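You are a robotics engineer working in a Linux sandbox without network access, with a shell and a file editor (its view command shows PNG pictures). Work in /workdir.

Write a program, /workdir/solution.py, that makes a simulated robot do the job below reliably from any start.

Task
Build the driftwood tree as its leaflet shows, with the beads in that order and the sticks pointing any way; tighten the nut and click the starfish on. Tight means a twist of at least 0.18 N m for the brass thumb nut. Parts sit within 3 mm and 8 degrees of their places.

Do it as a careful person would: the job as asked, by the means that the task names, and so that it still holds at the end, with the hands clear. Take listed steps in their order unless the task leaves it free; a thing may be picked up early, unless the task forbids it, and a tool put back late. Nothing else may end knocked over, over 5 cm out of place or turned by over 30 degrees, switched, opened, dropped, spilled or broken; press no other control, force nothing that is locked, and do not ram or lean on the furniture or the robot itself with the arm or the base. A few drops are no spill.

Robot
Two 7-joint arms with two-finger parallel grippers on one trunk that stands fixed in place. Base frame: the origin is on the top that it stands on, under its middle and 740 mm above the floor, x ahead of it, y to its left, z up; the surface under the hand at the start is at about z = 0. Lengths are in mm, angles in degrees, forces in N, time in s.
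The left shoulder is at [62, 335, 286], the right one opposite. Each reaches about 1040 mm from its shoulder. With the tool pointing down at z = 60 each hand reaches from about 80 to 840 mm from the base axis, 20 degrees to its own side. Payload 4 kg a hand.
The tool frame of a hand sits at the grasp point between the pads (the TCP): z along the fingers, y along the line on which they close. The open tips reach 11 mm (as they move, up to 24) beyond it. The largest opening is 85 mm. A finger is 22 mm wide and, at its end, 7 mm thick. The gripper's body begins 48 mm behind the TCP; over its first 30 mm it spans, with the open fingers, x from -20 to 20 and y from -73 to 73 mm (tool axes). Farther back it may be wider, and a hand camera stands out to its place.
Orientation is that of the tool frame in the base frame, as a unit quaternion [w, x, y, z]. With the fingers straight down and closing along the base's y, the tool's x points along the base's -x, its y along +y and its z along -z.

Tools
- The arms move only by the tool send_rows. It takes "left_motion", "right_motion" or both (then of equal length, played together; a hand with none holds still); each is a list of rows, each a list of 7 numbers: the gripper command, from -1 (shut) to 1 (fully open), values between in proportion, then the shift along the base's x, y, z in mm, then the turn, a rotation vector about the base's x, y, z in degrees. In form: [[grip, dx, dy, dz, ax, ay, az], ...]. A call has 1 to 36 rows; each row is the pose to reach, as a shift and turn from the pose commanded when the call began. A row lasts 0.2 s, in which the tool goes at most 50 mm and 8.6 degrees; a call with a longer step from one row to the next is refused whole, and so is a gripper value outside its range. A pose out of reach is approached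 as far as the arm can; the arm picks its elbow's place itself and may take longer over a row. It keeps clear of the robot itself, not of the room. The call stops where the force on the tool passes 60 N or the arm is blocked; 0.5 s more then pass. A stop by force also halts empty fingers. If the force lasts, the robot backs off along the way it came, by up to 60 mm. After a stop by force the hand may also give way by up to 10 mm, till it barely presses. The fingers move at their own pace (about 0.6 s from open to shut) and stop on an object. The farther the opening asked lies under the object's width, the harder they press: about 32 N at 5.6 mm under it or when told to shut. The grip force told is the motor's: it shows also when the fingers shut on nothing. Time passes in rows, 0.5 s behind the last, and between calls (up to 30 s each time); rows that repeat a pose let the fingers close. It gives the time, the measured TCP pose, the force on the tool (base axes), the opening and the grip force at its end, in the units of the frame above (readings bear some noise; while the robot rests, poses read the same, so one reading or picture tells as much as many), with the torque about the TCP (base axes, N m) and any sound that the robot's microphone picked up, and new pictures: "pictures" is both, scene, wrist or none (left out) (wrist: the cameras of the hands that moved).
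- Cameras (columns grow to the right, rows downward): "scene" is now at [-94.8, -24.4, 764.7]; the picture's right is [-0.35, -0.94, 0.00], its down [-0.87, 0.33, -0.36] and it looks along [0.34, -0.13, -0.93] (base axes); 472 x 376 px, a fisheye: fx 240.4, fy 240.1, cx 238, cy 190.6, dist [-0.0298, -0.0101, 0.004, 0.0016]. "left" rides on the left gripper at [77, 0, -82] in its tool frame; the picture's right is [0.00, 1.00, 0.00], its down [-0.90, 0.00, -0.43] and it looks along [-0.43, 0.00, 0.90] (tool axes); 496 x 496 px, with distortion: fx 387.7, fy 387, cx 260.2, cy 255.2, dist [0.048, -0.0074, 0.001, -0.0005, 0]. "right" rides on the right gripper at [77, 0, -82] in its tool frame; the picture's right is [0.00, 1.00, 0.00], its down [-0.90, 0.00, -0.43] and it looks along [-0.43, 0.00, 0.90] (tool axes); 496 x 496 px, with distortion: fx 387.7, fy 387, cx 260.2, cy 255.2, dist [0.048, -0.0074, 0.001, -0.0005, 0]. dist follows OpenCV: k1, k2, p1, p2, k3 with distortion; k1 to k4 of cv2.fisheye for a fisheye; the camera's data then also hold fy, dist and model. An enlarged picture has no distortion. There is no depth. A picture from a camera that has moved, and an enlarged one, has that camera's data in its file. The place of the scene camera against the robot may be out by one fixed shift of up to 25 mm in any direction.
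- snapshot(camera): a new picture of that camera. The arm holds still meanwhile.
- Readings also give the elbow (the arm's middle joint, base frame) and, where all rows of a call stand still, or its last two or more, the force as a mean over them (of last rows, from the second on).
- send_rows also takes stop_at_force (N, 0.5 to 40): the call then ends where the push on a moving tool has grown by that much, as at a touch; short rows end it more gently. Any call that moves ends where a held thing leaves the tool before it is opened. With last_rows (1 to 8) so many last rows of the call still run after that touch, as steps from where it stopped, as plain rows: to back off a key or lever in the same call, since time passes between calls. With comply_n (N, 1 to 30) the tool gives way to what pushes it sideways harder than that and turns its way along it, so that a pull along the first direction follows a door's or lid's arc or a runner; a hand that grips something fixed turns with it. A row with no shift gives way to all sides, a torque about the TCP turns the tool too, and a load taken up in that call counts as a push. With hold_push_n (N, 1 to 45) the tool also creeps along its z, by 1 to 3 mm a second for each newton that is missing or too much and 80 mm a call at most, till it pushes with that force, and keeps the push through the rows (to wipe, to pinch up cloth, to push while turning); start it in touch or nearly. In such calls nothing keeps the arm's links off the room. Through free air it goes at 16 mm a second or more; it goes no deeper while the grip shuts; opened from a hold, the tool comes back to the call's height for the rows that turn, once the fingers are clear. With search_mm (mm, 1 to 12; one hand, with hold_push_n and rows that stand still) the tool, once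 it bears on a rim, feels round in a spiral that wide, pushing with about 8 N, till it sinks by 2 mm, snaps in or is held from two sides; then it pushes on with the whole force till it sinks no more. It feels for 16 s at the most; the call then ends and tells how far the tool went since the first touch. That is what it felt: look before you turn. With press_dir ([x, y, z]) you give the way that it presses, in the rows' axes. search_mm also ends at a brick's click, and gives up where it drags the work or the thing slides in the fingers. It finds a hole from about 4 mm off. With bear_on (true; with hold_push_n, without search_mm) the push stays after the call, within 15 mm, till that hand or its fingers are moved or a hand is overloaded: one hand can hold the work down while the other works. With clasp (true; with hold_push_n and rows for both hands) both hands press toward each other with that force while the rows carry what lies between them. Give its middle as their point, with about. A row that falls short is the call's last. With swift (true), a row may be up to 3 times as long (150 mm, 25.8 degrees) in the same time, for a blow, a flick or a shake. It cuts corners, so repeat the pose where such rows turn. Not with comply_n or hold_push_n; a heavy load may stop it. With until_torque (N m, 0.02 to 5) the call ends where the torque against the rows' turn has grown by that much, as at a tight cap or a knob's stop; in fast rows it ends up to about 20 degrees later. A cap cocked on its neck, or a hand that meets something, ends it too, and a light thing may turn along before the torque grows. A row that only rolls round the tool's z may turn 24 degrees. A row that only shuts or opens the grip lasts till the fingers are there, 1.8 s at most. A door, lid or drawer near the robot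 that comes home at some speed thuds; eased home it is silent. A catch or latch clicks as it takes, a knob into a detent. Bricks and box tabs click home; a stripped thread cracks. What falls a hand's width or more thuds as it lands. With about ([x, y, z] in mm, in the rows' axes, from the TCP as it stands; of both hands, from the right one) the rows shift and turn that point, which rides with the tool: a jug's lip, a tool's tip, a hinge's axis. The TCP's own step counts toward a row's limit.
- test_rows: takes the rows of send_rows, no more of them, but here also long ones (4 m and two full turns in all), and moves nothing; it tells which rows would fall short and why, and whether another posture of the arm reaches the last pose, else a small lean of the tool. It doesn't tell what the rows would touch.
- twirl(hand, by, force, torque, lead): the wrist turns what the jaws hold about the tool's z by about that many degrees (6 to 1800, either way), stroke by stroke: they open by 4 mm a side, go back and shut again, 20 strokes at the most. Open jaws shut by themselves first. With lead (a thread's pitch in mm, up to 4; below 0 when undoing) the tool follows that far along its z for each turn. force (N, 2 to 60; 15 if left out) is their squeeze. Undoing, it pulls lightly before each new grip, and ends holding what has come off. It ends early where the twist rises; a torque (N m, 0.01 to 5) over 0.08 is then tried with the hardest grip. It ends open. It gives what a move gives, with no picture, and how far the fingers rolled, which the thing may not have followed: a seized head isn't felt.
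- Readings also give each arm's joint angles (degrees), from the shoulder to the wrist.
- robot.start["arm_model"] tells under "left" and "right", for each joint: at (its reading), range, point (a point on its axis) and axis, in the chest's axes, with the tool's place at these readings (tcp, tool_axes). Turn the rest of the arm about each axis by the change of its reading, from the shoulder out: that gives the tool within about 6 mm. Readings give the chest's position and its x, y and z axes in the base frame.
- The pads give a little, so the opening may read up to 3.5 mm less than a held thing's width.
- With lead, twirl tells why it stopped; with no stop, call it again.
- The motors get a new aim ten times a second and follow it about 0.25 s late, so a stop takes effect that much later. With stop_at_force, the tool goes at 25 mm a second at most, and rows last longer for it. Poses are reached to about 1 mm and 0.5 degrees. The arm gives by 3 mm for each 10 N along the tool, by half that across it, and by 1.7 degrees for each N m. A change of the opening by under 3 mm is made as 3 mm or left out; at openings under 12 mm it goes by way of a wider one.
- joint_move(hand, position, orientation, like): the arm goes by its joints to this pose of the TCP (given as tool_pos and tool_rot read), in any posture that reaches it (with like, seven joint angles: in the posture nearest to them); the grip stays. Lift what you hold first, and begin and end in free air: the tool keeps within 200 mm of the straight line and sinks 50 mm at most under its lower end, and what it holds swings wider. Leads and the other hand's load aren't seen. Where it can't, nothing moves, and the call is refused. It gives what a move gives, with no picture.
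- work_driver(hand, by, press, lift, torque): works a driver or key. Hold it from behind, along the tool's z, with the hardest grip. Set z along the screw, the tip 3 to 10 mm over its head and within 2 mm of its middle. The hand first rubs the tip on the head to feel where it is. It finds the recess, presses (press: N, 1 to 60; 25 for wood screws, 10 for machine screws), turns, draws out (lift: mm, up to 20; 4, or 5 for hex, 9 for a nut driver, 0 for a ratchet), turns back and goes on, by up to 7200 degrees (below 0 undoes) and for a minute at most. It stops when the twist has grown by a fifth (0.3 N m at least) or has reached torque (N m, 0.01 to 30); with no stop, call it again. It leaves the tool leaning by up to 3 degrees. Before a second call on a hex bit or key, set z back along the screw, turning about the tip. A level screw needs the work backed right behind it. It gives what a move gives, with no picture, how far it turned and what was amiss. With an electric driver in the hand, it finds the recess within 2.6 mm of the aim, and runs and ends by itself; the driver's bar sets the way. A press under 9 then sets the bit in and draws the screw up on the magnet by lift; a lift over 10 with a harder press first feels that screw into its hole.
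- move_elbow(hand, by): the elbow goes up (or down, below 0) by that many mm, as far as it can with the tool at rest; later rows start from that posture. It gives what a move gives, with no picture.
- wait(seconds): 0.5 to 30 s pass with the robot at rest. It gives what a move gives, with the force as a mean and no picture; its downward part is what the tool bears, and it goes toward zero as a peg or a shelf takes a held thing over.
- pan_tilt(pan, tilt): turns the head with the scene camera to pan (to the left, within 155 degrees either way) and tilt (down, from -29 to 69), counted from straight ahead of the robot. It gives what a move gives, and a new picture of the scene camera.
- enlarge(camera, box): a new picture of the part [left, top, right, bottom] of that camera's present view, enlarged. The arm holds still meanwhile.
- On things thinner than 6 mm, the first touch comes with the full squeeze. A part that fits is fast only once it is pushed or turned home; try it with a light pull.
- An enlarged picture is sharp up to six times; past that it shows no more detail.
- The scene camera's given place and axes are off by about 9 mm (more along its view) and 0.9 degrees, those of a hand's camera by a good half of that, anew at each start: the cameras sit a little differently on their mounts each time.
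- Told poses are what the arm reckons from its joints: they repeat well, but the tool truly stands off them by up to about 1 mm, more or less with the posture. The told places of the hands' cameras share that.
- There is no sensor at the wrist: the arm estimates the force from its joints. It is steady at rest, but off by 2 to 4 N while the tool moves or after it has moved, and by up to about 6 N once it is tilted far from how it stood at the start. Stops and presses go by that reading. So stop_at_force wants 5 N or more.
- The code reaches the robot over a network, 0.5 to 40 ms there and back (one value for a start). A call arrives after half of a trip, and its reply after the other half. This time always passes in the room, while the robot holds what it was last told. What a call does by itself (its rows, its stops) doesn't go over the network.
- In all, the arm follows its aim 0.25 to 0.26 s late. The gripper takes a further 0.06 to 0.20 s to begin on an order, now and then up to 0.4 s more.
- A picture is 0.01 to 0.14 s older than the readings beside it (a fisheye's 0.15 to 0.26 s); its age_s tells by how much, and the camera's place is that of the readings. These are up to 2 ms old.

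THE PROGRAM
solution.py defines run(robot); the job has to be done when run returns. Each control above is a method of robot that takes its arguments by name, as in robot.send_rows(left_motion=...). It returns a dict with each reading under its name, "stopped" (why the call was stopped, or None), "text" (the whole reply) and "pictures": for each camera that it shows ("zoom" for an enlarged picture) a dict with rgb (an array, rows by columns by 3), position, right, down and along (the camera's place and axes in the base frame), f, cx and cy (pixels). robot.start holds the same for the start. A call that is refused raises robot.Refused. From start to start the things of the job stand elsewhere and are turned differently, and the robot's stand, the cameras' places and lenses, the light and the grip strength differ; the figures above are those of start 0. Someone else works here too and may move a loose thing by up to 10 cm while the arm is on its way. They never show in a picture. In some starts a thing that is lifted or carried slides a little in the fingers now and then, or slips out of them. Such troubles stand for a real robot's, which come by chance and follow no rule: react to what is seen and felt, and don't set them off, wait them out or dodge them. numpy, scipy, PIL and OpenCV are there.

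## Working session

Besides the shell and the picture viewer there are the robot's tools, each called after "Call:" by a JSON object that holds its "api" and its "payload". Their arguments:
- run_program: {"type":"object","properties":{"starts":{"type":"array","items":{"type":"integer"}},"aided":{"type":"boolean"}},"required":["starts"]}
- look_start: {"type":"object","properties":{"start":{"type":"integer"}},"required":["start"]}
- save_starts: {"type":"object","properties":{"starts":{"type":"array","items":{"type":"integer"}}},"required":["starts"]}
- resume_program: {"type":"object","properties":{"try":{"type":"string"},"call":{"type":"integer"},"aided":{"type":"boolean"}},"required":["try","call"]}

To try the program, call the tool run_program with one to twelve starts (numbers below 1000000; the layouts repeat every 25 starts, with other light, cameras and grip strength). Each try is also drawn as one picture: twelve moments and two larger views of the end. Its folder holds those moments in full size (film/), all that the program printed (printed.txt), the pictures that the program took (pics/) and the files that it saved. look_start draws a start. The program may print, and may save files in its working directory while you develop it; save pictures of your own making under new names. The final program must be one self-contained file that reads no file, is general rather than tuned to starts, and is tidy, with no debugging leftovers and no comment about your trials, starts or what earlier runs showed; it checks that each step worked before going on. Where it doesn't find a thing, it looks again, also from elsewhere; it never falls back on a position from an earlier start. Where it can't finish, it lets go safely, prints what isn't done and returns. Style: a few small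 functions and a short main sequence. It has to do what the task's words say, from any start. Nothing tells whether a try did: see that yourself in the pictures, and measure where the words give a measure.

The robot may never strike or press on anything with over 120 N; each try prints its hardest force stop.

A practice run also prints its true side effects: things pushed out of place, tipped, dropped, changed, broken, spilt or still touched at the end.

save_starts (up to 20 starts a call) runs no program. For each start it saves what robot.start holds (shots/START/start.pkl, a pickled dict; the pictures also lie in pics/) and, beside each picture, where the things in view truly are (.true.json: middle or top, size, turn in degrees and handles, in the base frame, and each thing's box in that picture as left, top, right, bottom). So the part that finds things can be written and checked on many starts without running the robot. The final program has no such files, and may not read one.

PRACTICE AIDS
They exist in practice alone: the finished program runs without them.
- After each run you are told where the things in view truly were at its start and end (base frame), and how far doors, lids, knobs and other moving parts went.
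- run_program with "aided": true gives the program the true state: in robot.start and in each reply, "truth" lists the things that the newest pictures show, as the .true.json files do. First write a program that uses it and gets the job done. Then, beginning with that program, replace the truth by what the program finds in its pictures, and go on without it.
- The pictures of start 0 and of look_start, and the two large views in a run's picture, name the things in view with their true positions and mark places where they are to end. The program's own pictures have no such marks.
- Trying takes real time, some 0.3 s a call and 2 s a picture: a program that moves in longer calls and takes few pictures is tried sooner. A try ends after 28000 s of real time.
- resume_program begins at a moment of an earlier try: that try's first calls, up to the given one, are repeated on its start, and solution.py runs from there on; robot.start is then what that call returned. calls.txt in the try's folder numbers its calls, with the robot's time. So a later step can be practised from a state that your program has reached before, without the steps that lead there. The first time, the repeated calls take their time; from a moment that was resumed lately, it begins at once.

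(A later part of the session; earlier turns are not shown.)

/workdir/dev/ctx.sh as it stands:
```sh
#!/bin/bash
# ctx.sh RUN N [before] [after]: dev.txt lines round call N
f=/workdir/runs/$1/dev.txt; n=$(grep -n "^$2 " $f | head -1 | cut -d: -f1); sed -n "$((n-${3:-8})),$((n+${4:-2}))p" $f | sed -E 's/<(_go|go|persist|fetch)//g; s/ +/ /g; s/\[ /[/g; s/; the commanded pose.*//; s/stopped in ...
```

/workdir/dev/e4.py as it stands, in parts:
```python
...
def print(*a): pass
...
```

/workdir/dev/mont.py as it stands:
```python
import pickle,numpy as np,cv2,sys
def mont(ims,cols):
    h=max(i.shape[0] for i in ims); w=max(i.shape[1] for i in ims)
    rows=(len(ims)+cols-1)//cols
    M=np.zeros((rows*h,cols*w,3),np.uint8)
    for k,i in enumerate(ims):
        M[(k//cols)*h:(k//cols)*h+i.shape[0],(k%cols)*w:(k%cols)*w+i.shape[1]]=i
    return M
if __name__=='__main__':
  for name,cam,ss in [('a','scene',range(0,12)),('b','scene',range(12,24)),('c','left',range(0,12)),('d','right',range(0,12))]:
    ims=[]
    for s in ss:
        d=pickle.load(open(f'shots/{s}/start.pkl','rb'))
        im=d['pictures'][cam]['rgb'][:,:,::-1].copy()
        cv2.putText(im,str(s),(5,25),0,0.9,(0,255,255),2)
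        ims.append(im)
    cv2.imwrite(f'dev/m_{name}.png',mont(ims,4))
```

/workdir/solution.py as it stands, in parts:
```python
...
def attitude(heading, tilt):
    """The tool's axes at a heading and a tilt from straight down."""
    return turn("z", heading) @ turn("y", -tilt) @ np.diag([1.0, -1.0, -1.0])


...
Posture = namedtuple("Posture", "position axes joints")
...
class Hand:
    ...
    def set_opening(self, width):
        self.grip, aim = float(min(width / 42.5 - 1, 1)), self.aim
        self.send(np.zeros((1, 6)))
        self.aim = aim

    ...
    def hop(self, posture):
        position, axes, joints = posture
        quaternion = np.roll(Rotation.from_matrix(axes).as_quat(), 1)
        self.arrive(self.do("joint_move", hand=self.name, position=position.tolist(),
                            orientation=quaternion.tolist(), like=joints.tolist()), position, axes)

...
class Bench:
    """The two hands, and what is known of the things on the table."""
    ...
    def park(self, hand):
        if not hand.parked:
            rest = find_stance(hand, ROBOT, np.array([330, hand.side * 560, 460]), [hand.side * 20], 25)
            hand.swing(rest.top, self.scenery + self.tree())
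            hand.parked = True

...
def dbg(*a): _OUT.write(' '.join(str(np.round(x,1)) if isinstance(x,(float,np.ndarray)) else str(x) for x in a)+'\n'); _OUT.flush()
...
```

```bash
cd /workdir; W=230 dev/ctx.sh 033_start309 431 22 3 | cut -c1-200; echo ...; W=200 dev/ctx.sh 033_start309 470 10 1; echo; W=200 dev/ctx.sh 033_start311 616 14 1;  echo ...; W=260 dev/ctx.sh 033_start311 657 10 1; echo ...; W=200 dev/ctx.sh 033_start311 676 10 1
```

```text
410 r twirl<tighten<fit [332.6 1.7 226.7] w 39.2 F [0.7 -1.2 0.3] q [77 22 36 98 -14 64 -36] fingers rolled: 720.0 | strokes: 6
411 r lower<tighten<fit [333.5 1.8 230.2] w 39.2 F [1.1 -1.7 -0.8] q [77 22 36 97 -14 64 -36] 
412 r twirl<tighten<fit [332.6 1.4 228.3] w 39.2 F [0.2 -0.5 0.2] q [77 22 37 98 -14 64 -36] fingers rolled: 720.0 | strokes: 6
413 r lower<tighten<fit [333.7 1.6 229.9] w 39.2 F [0.5 -0.8 0.1] q [77 22 37 98 -14 64 -36] 
414 r twirl<tighten<fit [333.2 1.3 229.7] w 39.2 F [0.6 -0.5 0.5] q [79 23 40 98 -15 65 -52] fingers rolled: 2.0 | strokes: 2 | stopped: the twist at the wrist rose to the torque asked for
415 r twirl<tighten<fit [333.5 1.1 229.8] w 39.2 F [0.3 -1.9 0.5] q [80 23 40 97 -16 65 -58] fingers rolled: 2.0 | strokes: 2 | stopped: the twist at the wrist rose to the torque asked for
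416 r move<rise<tighten<fit [333. 1.2 360.7] w 39.2 F [0.2 -1.4 -0.3] q [80 17 41 79 -11 87 -63] 
 stance left cost 0.3 head 231.9 tilt 25.0 [324.3 -208.9 26.7] [52 36 0 52 -24 86 76]
417 r hop<swing<park [330.1 -560. 460.6] w 39.2 F [-1.4 -0.5 0.3] q [-8 -14 31 94 -1 75 20] 
418 l hop<swing<pick [324.1 -209.4 359.5] w 52.4 F [-0.2 -0.6 0.5] q [52 35 1 53 -25 86 77] 
419 l set_opening<pick<thread<fit [324.1 -209.2 360.3] w 85.2 F [-0.3 -0.8 -0.2] q [52 35 1 53 -25 86 77] 
420 l move<pick<thread<fit [324.3 -209.6 176.7] w 85.2 F [0. -0.7 2.6] q [51 41 0 76 -28 59 90] 
422 l move<pick<thread<fit [327.4 -208.9 71.7] w 85.2 F [0.6 -0.6 2.2] q [49 50 -3 81 -30 48 98] 
424 l set_opening<pick<thread<fit [327. -208.7 72.1] w 49.2 F [1. -0.1 2.1] q [49 50 -3 81 -30 48 98] 
425 l move<pick<thread<fit [327.1 -209. 56.8] w 49.2 F [0.9 0.5 1.3] q [49 51 -4 81 -30 46 99] 
426 l lower<pick<thread<fit [327.4 -209. 26.1] w 49.2 F [0.1 -0.1 1.1] q [48 54 -5 82 -31 43 101] 
427 l set_opening<pick<thread<fit [327.4 -208.9 26. ] w 33.2 F [0.2 -0.1 1.2] q [48 54 -5 82 -31 43 101] 
428 l move<rise<pick<thread [327.6 -208.4 359.7] w 33.2 F [0.9 -0.3 0.2] q [52 36 2 52 -26 87 79] 
 stance left cost 1.1 head 270.0 tilt 25.0 [440. -275.3 26.7] [57 47 18 33 -30 83 42]
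429 l hop<swing<lay_down [413.7 -254.6 359.1] w 33.2 F [0.8 -1.1 2.3] q [54 42 12 40 -28 84 53] 
430 l hop<swing<lay_down [440.3 -275.6 360.1] w 33.2 F [-0.3 0.1 1.3] q [55 46 14 34 -27 83 42] 
 SETBACK it slipped out of the fingers
431 l move<lay_down<thread<fit [439.9 -275.7 226.1] w 0.0 F [0.4 0.1 1.5] q [57 46 13 57 -29 61 51] heard: thud | R5 the held thing left the tool
432 l set_opening<let_go<recover [439.8 -275.7 226.4] w 16.0 F [0.2 0. 1.6] q [57 46 13 57 -29 61 51] 
433 l move<rise<recover [440.6 -274.8 359.7] w 16.0 F [0.9 0.7 1.8] q [55 45 13 34 -26 83 42] 
434 r set_opening<let_go<recover [330.4 -559.9 460.5] w 55.2 F [-1.3 -0.6 0.4] q [-8 -14 31 94 -1 75 20] 
...
459 r set_opening<come_over<recover [333.3 1.4 360.5] w 85.2 F [0.1 -1.7 0.6] q [51 16 0 78 0 86 70] 
 top share starfish 4.2
 stance right cost 14.9 head 74.1 tilt 25.0 [530.7 -197.8 26.7] [27 20 37 82 -37 80 88]
461 r hop<swing<pick [530.8 -198.5 360.2] w 85.2 F [0.6 -1. 0. ] q [24 18 34 82 -35 80 87] 
462 r set_opening<pick<thread<fit [530.6 -198.1 360.3] w 85.2 F [0.7 -0.9 0. ] q [24 18 34 82 -35 80 87] 
463 r move<pick<thread<fit [530.3 -198.6 176.3] w 85.2 F [0.1 -2.4 0.1] q [20 29 28 103 -48 56 108] 
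465 r move<pick<thread<fit [528.3 -201.2 71.3] w 85.2 F [0.2 -1.9 -0.2] q [16 39 22 111 -64 42 123] 
467 r set_opening<pick<thread<fit [528.9 -201.4 72.4] w 49.2 F [0.2 -2.5 0.5] q [16 39 22 111 -64 42 122] 
468 r move<pick<thread<fit [528.6 -200.7 57. ] w 49.2 F [1.3 -1.5 -0.5] q [15 40 20 112 -66 40 125] 
469 r lower<pick<thread<fit [528.2 -200.9 27.2] w 49.2 F [1.4 -2.7 -0.4] q [13 44 18 113 -71 37 131] 
470 r set_opening<pick<thread<fit [528.2 -200.8 26.8] w 13.6 F [0.5 -2.3 -0.3] q [13 44 18 113 -71 37 131] 
 SETBACK the fingers did not close on it

602 r lower<tighten<fit [164.8 -38.5 229.6] w 40.7 F [-0.1 1. -0.7] q [39 8 -35 115 6 58 -3] 
603 r twirl<tighten<fit [163.9 -38.3 229.4] w 40.5 F [0.4 0.7 0.6] q [36 8 -39 115 8 59 22] fingers rolled: 27.0 | strokes: 2 | stopped: the twist at the wrist rose to the torque asked for
604 r twirl<tighten<fit [163.9 -38.2 229.2] w 39.2 F [-0.1 0.6 0.3] q [37 9 -38 115 7 59 16] fingers rolled: 2.0 | strokes: 2 | stopped: the twist at the wrist rose to the torque asked for
605 r move<rise<tighten<fit [164. -38.2 360. ] w 39.2 F [0. 0.6 -1.6] q [34 1 -37 96 1 83 23] 
 stance right cost 0.6 head 83.7 tilt 50 [613.4 -308.3 24.4] [-41 42 -42 63 -23 84 94]
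606 r hop<swing<pick [613.7 -308.3 360.3] w 39.2 F [1.3 0.5 1.6] q [-41 44 -41 61 -23 85 94] 
607 r set_opening<pick<thread<fit [613.7 -308.2 360.3] w 85.1 F [1.2 0.5 1.7] q [-40 44 -41 61 -23 85 94] 
608 r move<pick<thread<fit [613.6 -308.6 174.5] w 85.1 F [0.2 -0.8 1.9] q [-42 56 -39 77 -20 64 109] 
610 r move<pick<thread<fit [615.1 -309.3 69. ] w 85.1 F [0.1 -0.7 1.9] q [-41 67 -38 76 -17 58 115] 
612 r set_opening<pick<thread<fit [615.2 -309.6 69.6] w 49.3 F [-0.2 -0.6 1.1] q [-41 66 -38 76 -17 58 115] 
613 r move<pick<thread<fit [616.2 -309. 54.6] w 49.3 F [-0.2 -1.6 2. ] q [-40 68 -37 76 -16 57 116] 
614 r lower<pick<thread<fit [615.6 -309.5 24.8] w 49.3 F [0.3 -0.8 1.6] q [-40 71 -37 76 -16 56 117] 
615 r set_opening<pick<thread<fit [615.7 -309.7 24.5] w 32.8 F [0.3 -0.8 1.5] q [-40 71 -37 76 -16 56 117] 
 SETBACK it slipped out of the fingers
616 r move<rise<pick<thread [615.3 -309.6 136.5] w 0.0 F [0.7 -1.3 -0.2] q [-41 60 -39 76 -17 63 111] R5 the held thing left the tool
617 l set_opening<let_go<recover [329.3 559.8 459.4] w 71.9 F [1.3 1. -0.2] q [-50 -10 1 93 -13 76 32] 
...
 top share starfish 0.0
 stance right cost 1.7 head 115.0 tilt 50 [613.2 -242.1 24.4] [-19 60 -49 26 -9 117 97]
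647 r hop<swing<pick [613.6 -242.3 359.2] w 85.1 F [-0.7 0.2 1. ] q [-19 63 -54 23 -4 118 96] 
648 r set_opening<pick<thread<fit [613.6 -242.1 359.3] w 85.1 F [-0.8 0.2 1.1] q [-19 63 -54 23 -4 118 96] 
649 r move<pick<thread<fit [613.6 -242.1 174.6] w 85.1 F [-0.3 -1.1 1.5] q [-26 70 -51 47 1 94 109] 
651 r move<pick<thread<fit [615.7 -242.5 69.6] w 85.1 F [-1. 0.1 0.1] q [-25 79 -48 46 4 90 116] 
653 r set_opening<pick<thread<fit [615.4 -242.4 69.5] w 49.3 F [-0.9 0.4 0. ] q [-25 79 -48 46 4 89 116] 
654 r move<pick<thread<fit [617. -243.6 54.5] w 49.3 F [-1.2 -0.1 0.8] q [-24 80 -48 45 4 89 117] 
655 r lower<pick<thread<fit [616.6 -243.3 24.4] w 49.3 F [0.8 -0.3 1.8] q [-24 83 -47 45 5 88 118] 
656 r set_opening<pick<thread<fit [616.5 -243.5 25.1] w 32.3 F [1.2 -0.3 2. ] q [-24 83 -47 45 5 88 118] 
657 r move<rise<pick<thread [615.2 -243. 341.6] w 31.7 F [-0.3 -1.4 -0.7] q [-19 65 -61 23 3 118 97] right hand out of reach, approached as far as the arm can: row 12 (row 12: joint 6 at its end (1 is at the shoulder); short by 19.0 mm and 0.0 degrees)
 SETBACK the right arm did not get through (out of reach)
...
667 l hop<swing<tour [200.1 119.9 449.9] w 85.1 F [-0.3 0.4 -1.9] q [31 -24 -25 100 4 82 -36] 
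 stance left cost 0.1 head -20.0 tilt 25 [430. 70. 450.] [42 2 0 83 10 71 -23]
669 l hop<swing<tour [430.1 70.4 449.5] w 85.1 F [0.5 1.8 -0.9] q [36 2 -5 84 10 71 -22] 
 stance left cost 0.2 head -20.0 tilt 25 [430. 320. 450.] [42 -12 36 94 1 72 15]
671 l hop<swing<tour [430.2 320. 450.3] w 85.1 F [-0.3 2.2 -1.7] q [40 -13 36 94 0 72 17] 
 stance left cost 0.2 head -20.0 tilt 25 [380. 560. 450.] [59 -9 101 83 -13 84 63]
673 l hop<swing<tour [380.1 559.8 450.7] w 85.1 F [1. 0.4 -2.2] q [53 -10 96 84 -12 84 64] 
 stance right cost 0.2 head 20.0 tilt 25 [230. -330. 450.] [-6 -36 7 106 -9 88 31]
675 l hop<swing<park [330.1 560.6 459.7] w 85.1 F [0.4 2.2 -0.3] q [-51 -10 1 93 -13 76 33] 
 SETBACK it slipped out of the fingers
676 r hop<swing<tour [331.2 -544. 461.7] w 0.0 F [0.4 0.1 -0.9] q [-47 -12 2 94 -12 77 32] heard: thud, thud, thud, thud | stopped (right hand): the held thing left the tool
677 l set_opening<let_go<recover [330.2 560.4 459.8] w 85.1 F [1.1 1.6 -1.4] q [-51 -10 1 93 -13 76 33] heard: thud
```

```bash
cd /workdir/dev; cat show.py; python3 show.py 033_start309 464 466 498 500; grep -n "thud" ../runs/0[23]*/dev.txt | grep -E "left the tool" | sed -E 's/ +/ /g; s/F \[.*\] q \[[^]]*\]//; s/<(go|_go|fetch|thread|fit|persist)//g' | cut -c1-170; grep "left the tool" ../runs/0[23]*/dev.txt | grep -v thud | sed -E 's/ +/ /g; s/F \[.*\] q \[[^]]*\]//; s/<(go|_go|fetch|thread|fit|persist)//g' | cut -c1-170
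```

```text
# show.py RUN n n n ... : logged views by call number
import pickle,cv2,sys,numpy as np
from mont import mont
ims=[]
for a in sys.argv[1:]:
    if '_' in a: L={e['n']:e for e in pickle.load(open(f'/workdir/runs/{a}/log.pkl','rb'))}; continue
    e=L[int(a)]; im=cv2.resize(e['picture']['rgb'][...,::-1],(420,420),interpolation=cv2.INTER_AREA); cv2.putText(im,'%s %s %s'%(a,e['hand'],e['tag'].split('<')[0]),(3,13),0,0.45,(0,255,255),1); ims.append(im)
cv2.imwrite('/workdir/dev/m.png',mont(ims,min(4,len(ims))))
../runs/023_start0/dev.txt:36:37 r move t 883.8 [302.6 -51.2 312.9] w 0.0  heard: thud | stopped in row 3 (right hand): the held thing left the tool; the commanded pose i
../runs/024_start0/dev.txt:2:1 r move t 883.9 [303.4 -51.5 313.6] w 0.0  heard: thud | stopped in row 3 (right hand): the held thing left the tool; the commanded pose is 
../runs/029_start207/dev.txt:583:595 r move<rise<pick t 1110.3 [356.5 371.9 359.8] w 0.0  heard: thud | stopped in row 12 (right hand): the held thing left the tool; the 
../runs/029_start207/dev.txt:647:660 r move<rise<pick t 1230.2 [ 489.8 -168.6 207.2] w 0.0  heard: thud | stopped in row 7 (right hand): the held thing left the tool; the
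../runs/029_start212/dev.txt:54:56 l hop<swing<lay_down t 105.9 [ 409.8 -121.1 358.4] w 0.0  heard: thud | stopped (left hand): the held thing left the tool; the commande
../runs/029_start212/dev.txt:539:552 r move<rise<pick<click_on t 1115.1 [ 387.7 -392.6 184.9] w 0.0  heard: thud | stopped in row 6 (right hand): the held thing left the 
../runs/031_start226/dev.txt:219:231 l move<rise<pick t 385.3 [ 377.6 -179.6 296.8] w 0.0  heard: thud | stopped in row 10 (left hand): the held thing left the tool; the 
../runs/032_start266/dev.txt:236:239 r hop<swing<lay_down t 472.4 [406.5 199.3 359.5] w 0.0  heard: thud | stopped (right hand): the held thing left the tool; the command
../runs/033_start300/dev.txt:486:487 r hop<swing<locate_rod t 985.2 [ 462.3 -229.5 360.6] w 0.0  heard: thud, thud | stopped (right hand): the held thing left the tool; t
../runs/033_start307/dev.txt:64:68 l move<rise<pick t 147.8 [444.7 332.9 192.6] w 0.0  heard: thud | stopped in row 7 (left hand): the held thing left the tool; the comma
../runs/033_start307/dev.txt:462:464 l move<lay_down t 932.1 [ 285.7 -216.9 136.2] w 0.0  heard: thud | stopped in row 9 (left hand): the held thing left the tool; the co
../runs/033_start309/dev.txt:429:431 l move<lay_down t 887.3 [ 439.9 -275.7 226.1] w 0.0  heard: thud | stopped in row 5 (left hand): the held thing left the tool; the co
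../runs/033_start311/dev.txt:255:255 r move<rise<pick t 491.8 [ 254. -291.6 353.5] w 0.0  heard: thud | stopped in row 12 (right hand): the held thing left the tool; the 
../runs/033_start311/dev.txt:680:676 r hop<swing<tour t 1339.7 [ 331.2 -544. 461.7] w 0.0  heard: thud, thud, thud, thud | stopped (right hand): the held thing left the t
../runs/033_start313/dev.txt:376:379 l hop<swing<locate_rod t 663.7 [320.8 141.3 444.6] w 0.0  heard: thud | stopped (left hand): the held thing left the tool; the comman
../runs/029_start207/dev.txt:490 r move<rise<pick t 928.2 [ 558. -288.9 108.8] w 0.0  stopped in row 4 (right hand): the held thing left the tool; the commanded pose is n
../runs/029_start207/dev.txt:734 r move<rise<pick<click_on t 1528.1 [ 390.4 -218.7 130.2] w 0.0  stopped in row 4 (right hand): the held thing left the tool; the commande
../runs/029_start207/dev.txt:913 r hop<swing<lay_down t 1846.3 [ 455.7 -167.9 317.7] w 0.0  stopped (right hand): the held thing left the tool; the commanded pose is now 
../runs/029_start212/dev.txt:673 r move<rise<pick<click_on t 1345.6 [ 379.5 -267.1 149.8] w 0.0  stopped in row 5 (right hand): the held thing left the tool; the commande
../runs/031_start226/dev.txt:316 l hop<swing<locate_rod t 579.2 [ 327.3 -127.5 331.6] w 0.0  stopped (left hand): the held thing left the tool; the commanded pose is now 
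../runs/031_start226/dev.txt:591 r move<rise<pick t 1131.8 [166. 232.8 221.2] w 0.0  stopped in row 8 (right hand): the held thing left the tool; the commanded pose is no
../runs/033_start311/dev.txt:616 r move<rise<pick t 1232.5 [ 615.3 -309.6 136.5] w 0.0  stopped in row 5 (right hand): the held thing left the tool; the commanded pose is
../runs/033_start313/dev.txt:509 l move<rise<pick t 861.0 [488.9 39.5 130.5] w 0.0  stopped in row 4 (left hand): the held thing left the tool; the commanded pose is now 
../runs/033_start318/dev.txt:69 r move<rise<pick t 148.5 [164.5 121.7 144.5] w 0.0  stopped in row 5 (right hand): the held thing left the tool; the commanded pose is nowTraceback (most recent call last):
  File "/workdir/dev/show.py", line 7, in <module>
    e=L[int(a)]; im=cv2.resize(e['picture']['rgb'][...,::-1],(420,420),interpolation=cv2.INTER_AREA); cv2.putText(im,'%s %s %s'%(a,e['hand'],e['tag'].split('<')[0]),(3,13),0,0.45,(0,255,255),1); ims.append(im)
      ~^^^^^^^^
KeyError: 498
```

View /workdir/dev/m.png

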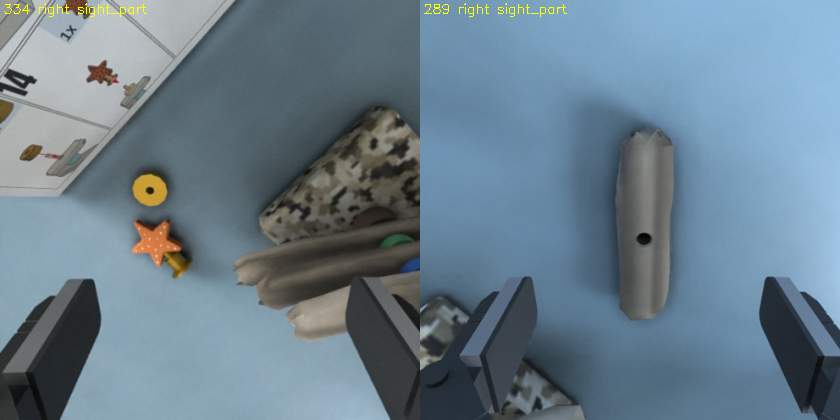

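```bash
cd /workdir/dev; python3 show.py 033_start309 464 466 504 538
```

```text
(no output)
```

View /workdir/dev/m.png

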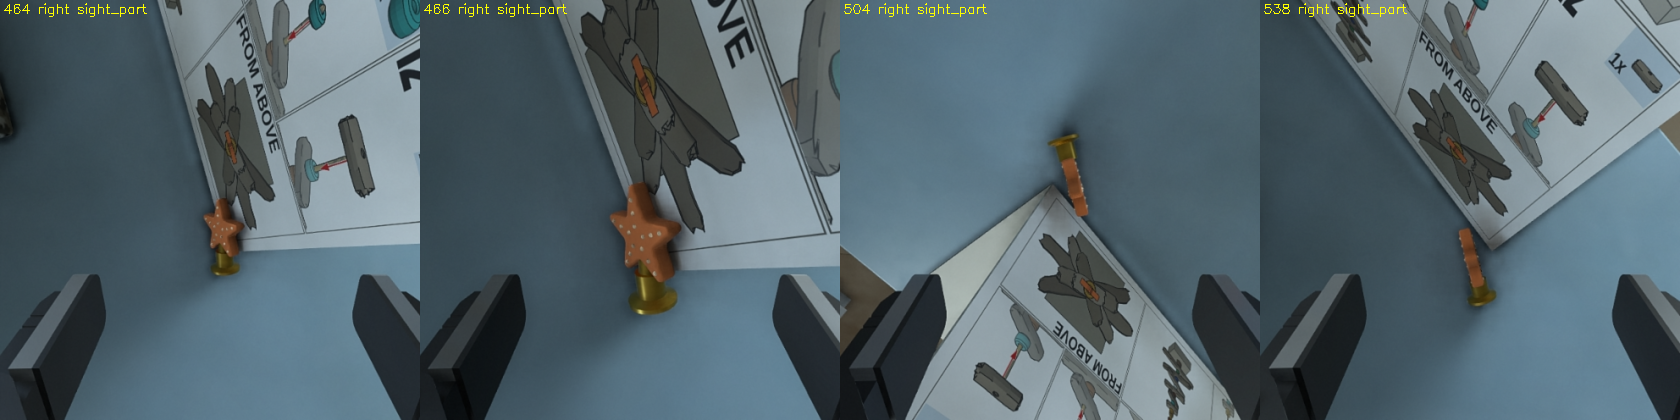

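```bash
cd /workdir; cat > dev/slips.py <<'E'
import glob,re,sys,collections,pickle,os
tot=collections.Counter(); sl=collections.Counter()
for f in sorted(glob.glob('/workdir/runs/0[2-9]*/dev.txt')):
    run=f.split('/')[-2]
    if int(run[:3])<int(sys.argv[1]) or not os.path.exists(f.replace('dev.txt','log.pkl')): continue
    L={e['n']:e for e in pickle.load(open(f.replace('dev.txt','log.pkl'),'rb'))}
    names="longest green long blue longish white shortish brown short teal shortest nut star".split(); k=0; out=[]; n=0
    for l in open(f):
        m=re.match(r'\s+top share (.*) ([\d.]+)$',l)
        if m and float(m[2])>25: k=min(k+1,12)
        m=re.match(r'(\d+) ([lr]) (\S+) t ([\d.]+) \[(.*?)\] w ([\d.]+)',l)
        if not m: continue
        t=float(m[4]); w=float(m[6])
        if m[3].startswith('set_opening<pick') and 10<w<35.5: t0=t; w0=w; n+=1; cls='star' if k==12 else 'nut' if k==11 else 'bead' if k%2 else 'stick'; tot[cls]+=1
        if 'left the tool' in l: sl[cls]+=1; out.append('%s#%d(w%.0f/%.0f dt%.1f z%.0f %s)'%(names[k],n,w0,wl,t-t0,float(m[5].split()[2]),m[3].split('<')[0]))
        wl=w
    print(run,n,*out)
print(tot,sl)
E
python3 dev/slips.py 29
```

```text
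029_start201 16
029_start203 16
029_start207 22 longest#11(w26/26 dt1.1 z109 move) longest#15(w26/26 dt3.4 z360 move) longest#17(w26/26 dt1.8 z207 move) longest#19(w33/33 dt1.1 z130 move) longest#22(w33/33 dt39.5 z318 hop)
029_start212 23 longest#1(w26/26 dt6.7 z358 hop) longest#19(w33/33 dt1.6 z185 move) longest#22(w33/33 dt1.4 z150 move)
030_start0 0
031_start226 19 shortish#7(w26/26 dt2.4 z297 move) shortish#8(w26/23 dt12.5 z332 hop) short#12(w27/27 dt2.0 z221 move)
031_start229 17
031_start230 16
031_start235 14
031_start239 15
031_start242 19
032_start256 16
032_start260 14
032_start262 0
032_start266 17 long#3(w26/26 dt12.5 z360 hop)
032_start267 16
032_start273 16
033_start300 18 star#16(w33/33 dt9.4 z361 hop)
033_start302 17
033_start307 18 longest#1(w26/26 dt1.6 z193 move) star#16(w33/33 dt8.4 z136 move)
033_start308 7
033_start309 16 star#15(w33/33 dt8.0 z226 move)
033_start311 20 long#5(w26/26 dt2.8 z354 move) star#19(w33/33 dt1.3 z136 move) star#20(w32/85 dt35.1 z462 hop)
033_start312 18
033_start313 18 short#11(w26/26 dt6.8 z445 hop) nut#16(w27/27 dt1.3 z130 move)
033_start315 16
033_start318 14 longest#1(w26/26 dt1.2 z144 move)
033_start319 2
033_start320 16
Counter({'stick': 262, 'bead': 111, 'star': 40, 'nut': 23}) Counter({'stick': 16, 'star': 5, 'nut': 1})
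```

```bash
cd /workdir; cat dev/x.sh dev/build.sh
cat > dev/e_probe.py <<'E'
def run(robot):
    b=Bench(robot); h=b.hands[1]
    b.park(b.hands[0])
    for head,tilt,y,like in ((273,42,-275,[-11,21,-106,113,14,115,171]),(77.6,50,-370,[17,-11,83,118,-20,103,142]),(257.6,50,-349,[-44,-11,-85,118,20,103,-142])):
        ax=attitude(head,tilt)
        h.hop(Posture(np.array([200.,y,380]),ax,np.array(like,float)))
        for w in (85,60,42,0):
            h.set_opening(w); out=[]
            for x in range(130,215,10):
                r=robot.test_rows(right_motion=[[h.grip,x-200,0,0,0,0,0],[h.grip,x-200,0,-130,0,0,0],[h.grip,x-200,0,-355,0,0,0]])
                t=r['text']; dbg(head,w,x,t[:300]); out.append('%d:%s'%(x,'B' if 'body' in t else 'x' if 'short by' in t else '.'))
            print(head,w,*out)
E
dev/build.sh dev dev/e_probe.py; tail -5 solution.py
```

```text
#!/bin/bash
# x.sh extra.py RUN : dev build with RUN's state.pkl embedded
cd /workdir
python3 - "$1" "$2" <<'P'
import sys,zlib,base64
b=base64.b64encode(zlib.compress(open(f'runs/{sys.argv[2]}/state.pkl','rb').read())).decode()
open('/tmp/x.py','w').write(f'''
_S="{b}"
def load_state(robot):
    import zlib,base64,pickle
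    s=pickle.loads(zlib.decompress(base64.b64decode(_S))); P={{p.name:p for p in ORDER}}
    if 'left' not in robot.start.get('pictures',{{}}) or 'right' not in robot.start['pictures']:
        robot.start['pictures']={{n:robot.snapshot(camera=n)['pictures'][n] for n in ('left','right')}}
    b=Bench(robot)
    for h,(t,m) in zip(b.hands,s['hands']):
        h.tint,h.mount=t,m
        if h.opening<70: h.grip=h.opening/42.5-1
    b.fitted={{P[k]:v for k,v in s['fitted'].items()}}; b.loose={{P[k]:Place(*v) for k,v in s['loose'].items()}}; b.foot=Place(*s['foot'])
    b.scenery=ROBOT+[Block(m,t) for m,t in s['scenery'][3:]]; b.edge=Block(s['edge'],0)
    return b
'''+open(sys.argv[1]).read())
P
dev/build.sh dev /tmp/x.py
#!/bin/bash
cd /workdir
cat dev/src/*.py > solution.py
[ "$1" = dev ] && cat $2 dev/wrap.py >> solution.py
python3 -m py_compile solution.py && wc -l solution.py
1154 solution.py
def _run(robot):
    try: _real_run(robot)
    except Exception: print(_tb.format_exc()[-250:]); dbg(_tb.format_exc())
    finally: _pk.dump(_LOG,open('log.pkl','wb'))
run=_run
```

Call:
{"api": "resume_program", "payload": {"try": "033_start308", "call": 1}}

```text
start 308: the program ran to its end; ended at 53 s after 125 calls; force stops 0; side effects: none; picture: runs/034_start308/film.png
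truly, at the start (base frame, mm): stone foot middle [280.0, -57.0, 114.0], turned -115.0 degrees; longest driftwood stick middle [490.0, 166.0, 8.0], turned -171.0 degrees; green sea glass bead middle [491.0, -211.0, 6.0], turned 10.0 degrees; long driftwood stick middle [268.0, -277.0, 8.0], turned -92.0 degrees; longish driftwood stick middle [174.0, 126.0, 8.0], turned -111.0 degrees; shortish driftwood stick middle [156.0, -284.0, 8.0], turned -85.0 degrees; short driftwood stick middle [283.0, 208.0, 8.0], turned 75.0 degrees; teal sea glass bead middle [509.0, -377.0, 6.0], turned 0.0 degrees; shortest driftwood stick middle [425.0, -40.0, 8.0], turned -113.0 degrees; brass thumb nut middle [321.0, -258.0, 6.0], turned -125.0 degrees; starfish topper middle [433.0, -371.0, 8.0], turned 50.0 degrees; driftwood tree leaflet middle [635.0, -160.0, 133.0], turned -90.0 degrees
truly, at the end (base frame, mm): stone foot middle [280.0, -57.0, 114.0], turned -115.0 degrees; longest driftwood stick middle [490.0, 166.0, 8.0], turned -171.0 degrees; green sea glass bead middle [491.0, -211.0, 6.0], turned 10.0 degrees; long driftwood stick middle [268.0, -277.0, 8.0], turned -92.0 degrees; blue sea glass bead middle [261.0, -409.0, 6.0], turned -115.0 degrees; longish driftwood stick middle [174.0, 126.0, 8.0], turned -111.0 degrees; shortish driftwood stick middle [156.0, -284.0, 8.0], turned -85.0 degrees; short driftwood stick middle [283.0, 208.0, 8.0], turned 75.0 degrees; shortest driftwood stick middle [425.0, -40.0, 8.0], turned -113.0 degrees; brass thumb nut middle [321.0, -258.0, 6.0], turned -125.0 degrees; starfish topper middle [433.0, -371.0, 8.0], turned 50.0 degrees; keeper cottage middle [270.0, 535.0, 19.0], turned -90.0 degrees
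273 85 130:B 140:B 150:B 160:B 170:B 180:B 190:B 200:B 210:B
273 60 130:B 140:B 150:B 160:B 170:B 180:B 190:B 200:B 210:B
273 42 130:B 140:B 150:B 160:B 170:B 180:B 190:B 200:B 210:B
273 0 130:B 140:B 150:B 160:B 170:B 180:B 190:B 200:B 210:B
77.6 85 130:B 140:B 150:B 160:B 170:B 180:. 190:. 200:. 210:.
77.6 60 130:B 140:B 150:B 160:B 170:. 180:. 190:. 200:. 210:.
77.6 42 130:B 140:B 150:B 160:. 170:. 180:. 190:. 200:. 210:.
77.6 0 130:B 140:. 150:. 160:. 170:. 180:. 190:. 200:. 210:.
257.6 85 130:B 140:B 150:B 160:B 170:B 180:B 190:. 200:. 210:.
257.6 60 130:B 140:B 150:B 160:B 170:B 180:B 190:. 200:. 210:.
257.6 42 130:B 140:B 150:B 160:B 170:B 180:. 190:. 200:. 210:.
257.6 0 130:B 140:B 150:B 160:B 170:. 180:. 190:. 200:. 210:.
```

```bash
cd /workdir; grep -E "^(273 (85|0) (150|210)|77.6 85 (170|180)|257.6 (85|0) 1[68]0)" -A2 runs/034_start308/dev.txt | cut -c1-330 | head -24; grep hop runs/034_start308/dev.txt | cut -c1-150
```

```text
273 85 150 right hand would fall short: row 2, 3 (row 2: the arm would meet the robot's body; short by 51.0 mm and 0.0 degrees; another posture of the arm reaches the last pose)
273 85 160 right hand would fall short: row 3 (row 3: the arm would meet the robot's body; short by 141.0 mm and 0.0 degrees; another posture of the arm reaches the last pose)
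273 85 170 right hand would fall short: row 3 (row 3: the arm would meet the robot's body; short by 124.0 mm and 0.0 degrees; another posture of the arm reaches the last pose)
--
273 85 210 right hand would fall short: row 3 (row 3: the arm would meet the robot's body; short by 101.0 mm and 0.0 degrees; another posture of the arm reaches the last pose)
5 r set_opening t 16.6 [ 200.2 -275.1  379.7] w 60.5 F [1.9 0.1 0.2] q [-84 -74 -32 108 -15 101 -33] 
273 60 130 right hand would fall short: row 2, 3 (row 2: the arm would meet the robot's body; short by 87.0 mm and 0.0 degrees; another posture of the arm reaches the last pose)
--
273 0 150 right hand would fall short: row 3 (row 3: the arm would meet the robot's body; short by 135.0 mm and 0.0 degrees; another posture of the arm reaches the last pose)
273 0 160 right hand would fall short: row 3 (row 3: the arm would meet the robot's body; short by 135.0 mm and 0.0 degrees; another posture of the arm reaches the last pose)
273 0 170 right hand would fall short: row 3 (row 3: the arm would meet the robot's body; short by 124.0 mm and 0.0 degrees; another posture of the arm reaches the last pose)
--
273 0 210 right hand would fall short: row 3 (row 3: the arm would meet the robot's body; short by 101.0 mm and 0.0 degrees; another posture of the arm reaches the last pose)
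8 r hop t 29.1 [ 199.8 -370.2  379.8] w 0.0 F [0.3 1.4 1.4] q [ 16 -12  77 116 -22 104 136] 
9 r set_opening t 30.5 [ 199.8 -370.3  379.8] w 85.1 F [0.2 1.5 1.6] q [ 16 -12  77 116 -22 104 136] 
--
77.6 85 170 right hand would fall short: row 3 (row 3: the arm would meet the robot's body; short by 152.0 mm and 0.0 degrees; no clear posture reaches the last pose from here; it does with the tool turned by [2.0, 9.0, 11.0] degrees about the base axes)
77.6 85 180 every row is in reach
77.6 85 190 every row is in reach
77.6 85 200 every row is in reach
--
257.6 85 160 right hand would fall short: row 2, 3 (row 2: the arm would meet the robot's body; short by 92.0 mm and 0.0 degrees; no clear posture reaches the last pose from here)
257.6 85 170 right hand would fall short: row 2, 3 (row 2: the arm would meet the robot's body; short by 81.0 mm and 0.0 degrees; no clear posture reaches the last pose from here; it does with the tool turned by [-18.0, 18.0, -16.0] degrees about the base axes)
257.6 85 180 right hand would fall short: row 2, 3 (row 2: the arm would meet the robot's body; short by 60.0 mm and 0.0 degrees; no clear posture reaches the last pose from here; it does with the tool turned by [-15.0, 3.0, 0.0] degrees about the base axes)
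2 l hop<swing<park t 8.3 [329.4 560.3 459.8] w 85.1 F [-1.5  1.   1.6] q [-50 -10   2  93 -13  76  33] 
3 r hop t 14.6 [ 200.1 -275.   379.6] w 85.1 F [2.  0.1 0.3] q [-84 -74 -32 108 -15 101 -33] 
8 r hop t 29.1 [ 199.8 -370.2  379.8] w 0.0 F [0.3 1.4 1.4] q [ 16 -12  77 116 -22 104 136] 
13 r hop t 48.3 [ 199.8 -349.5  379.7] w 0.0 F [-1.   0.7 -0.7] q [ -54  -14  -85  113   23  102 -131] 
```

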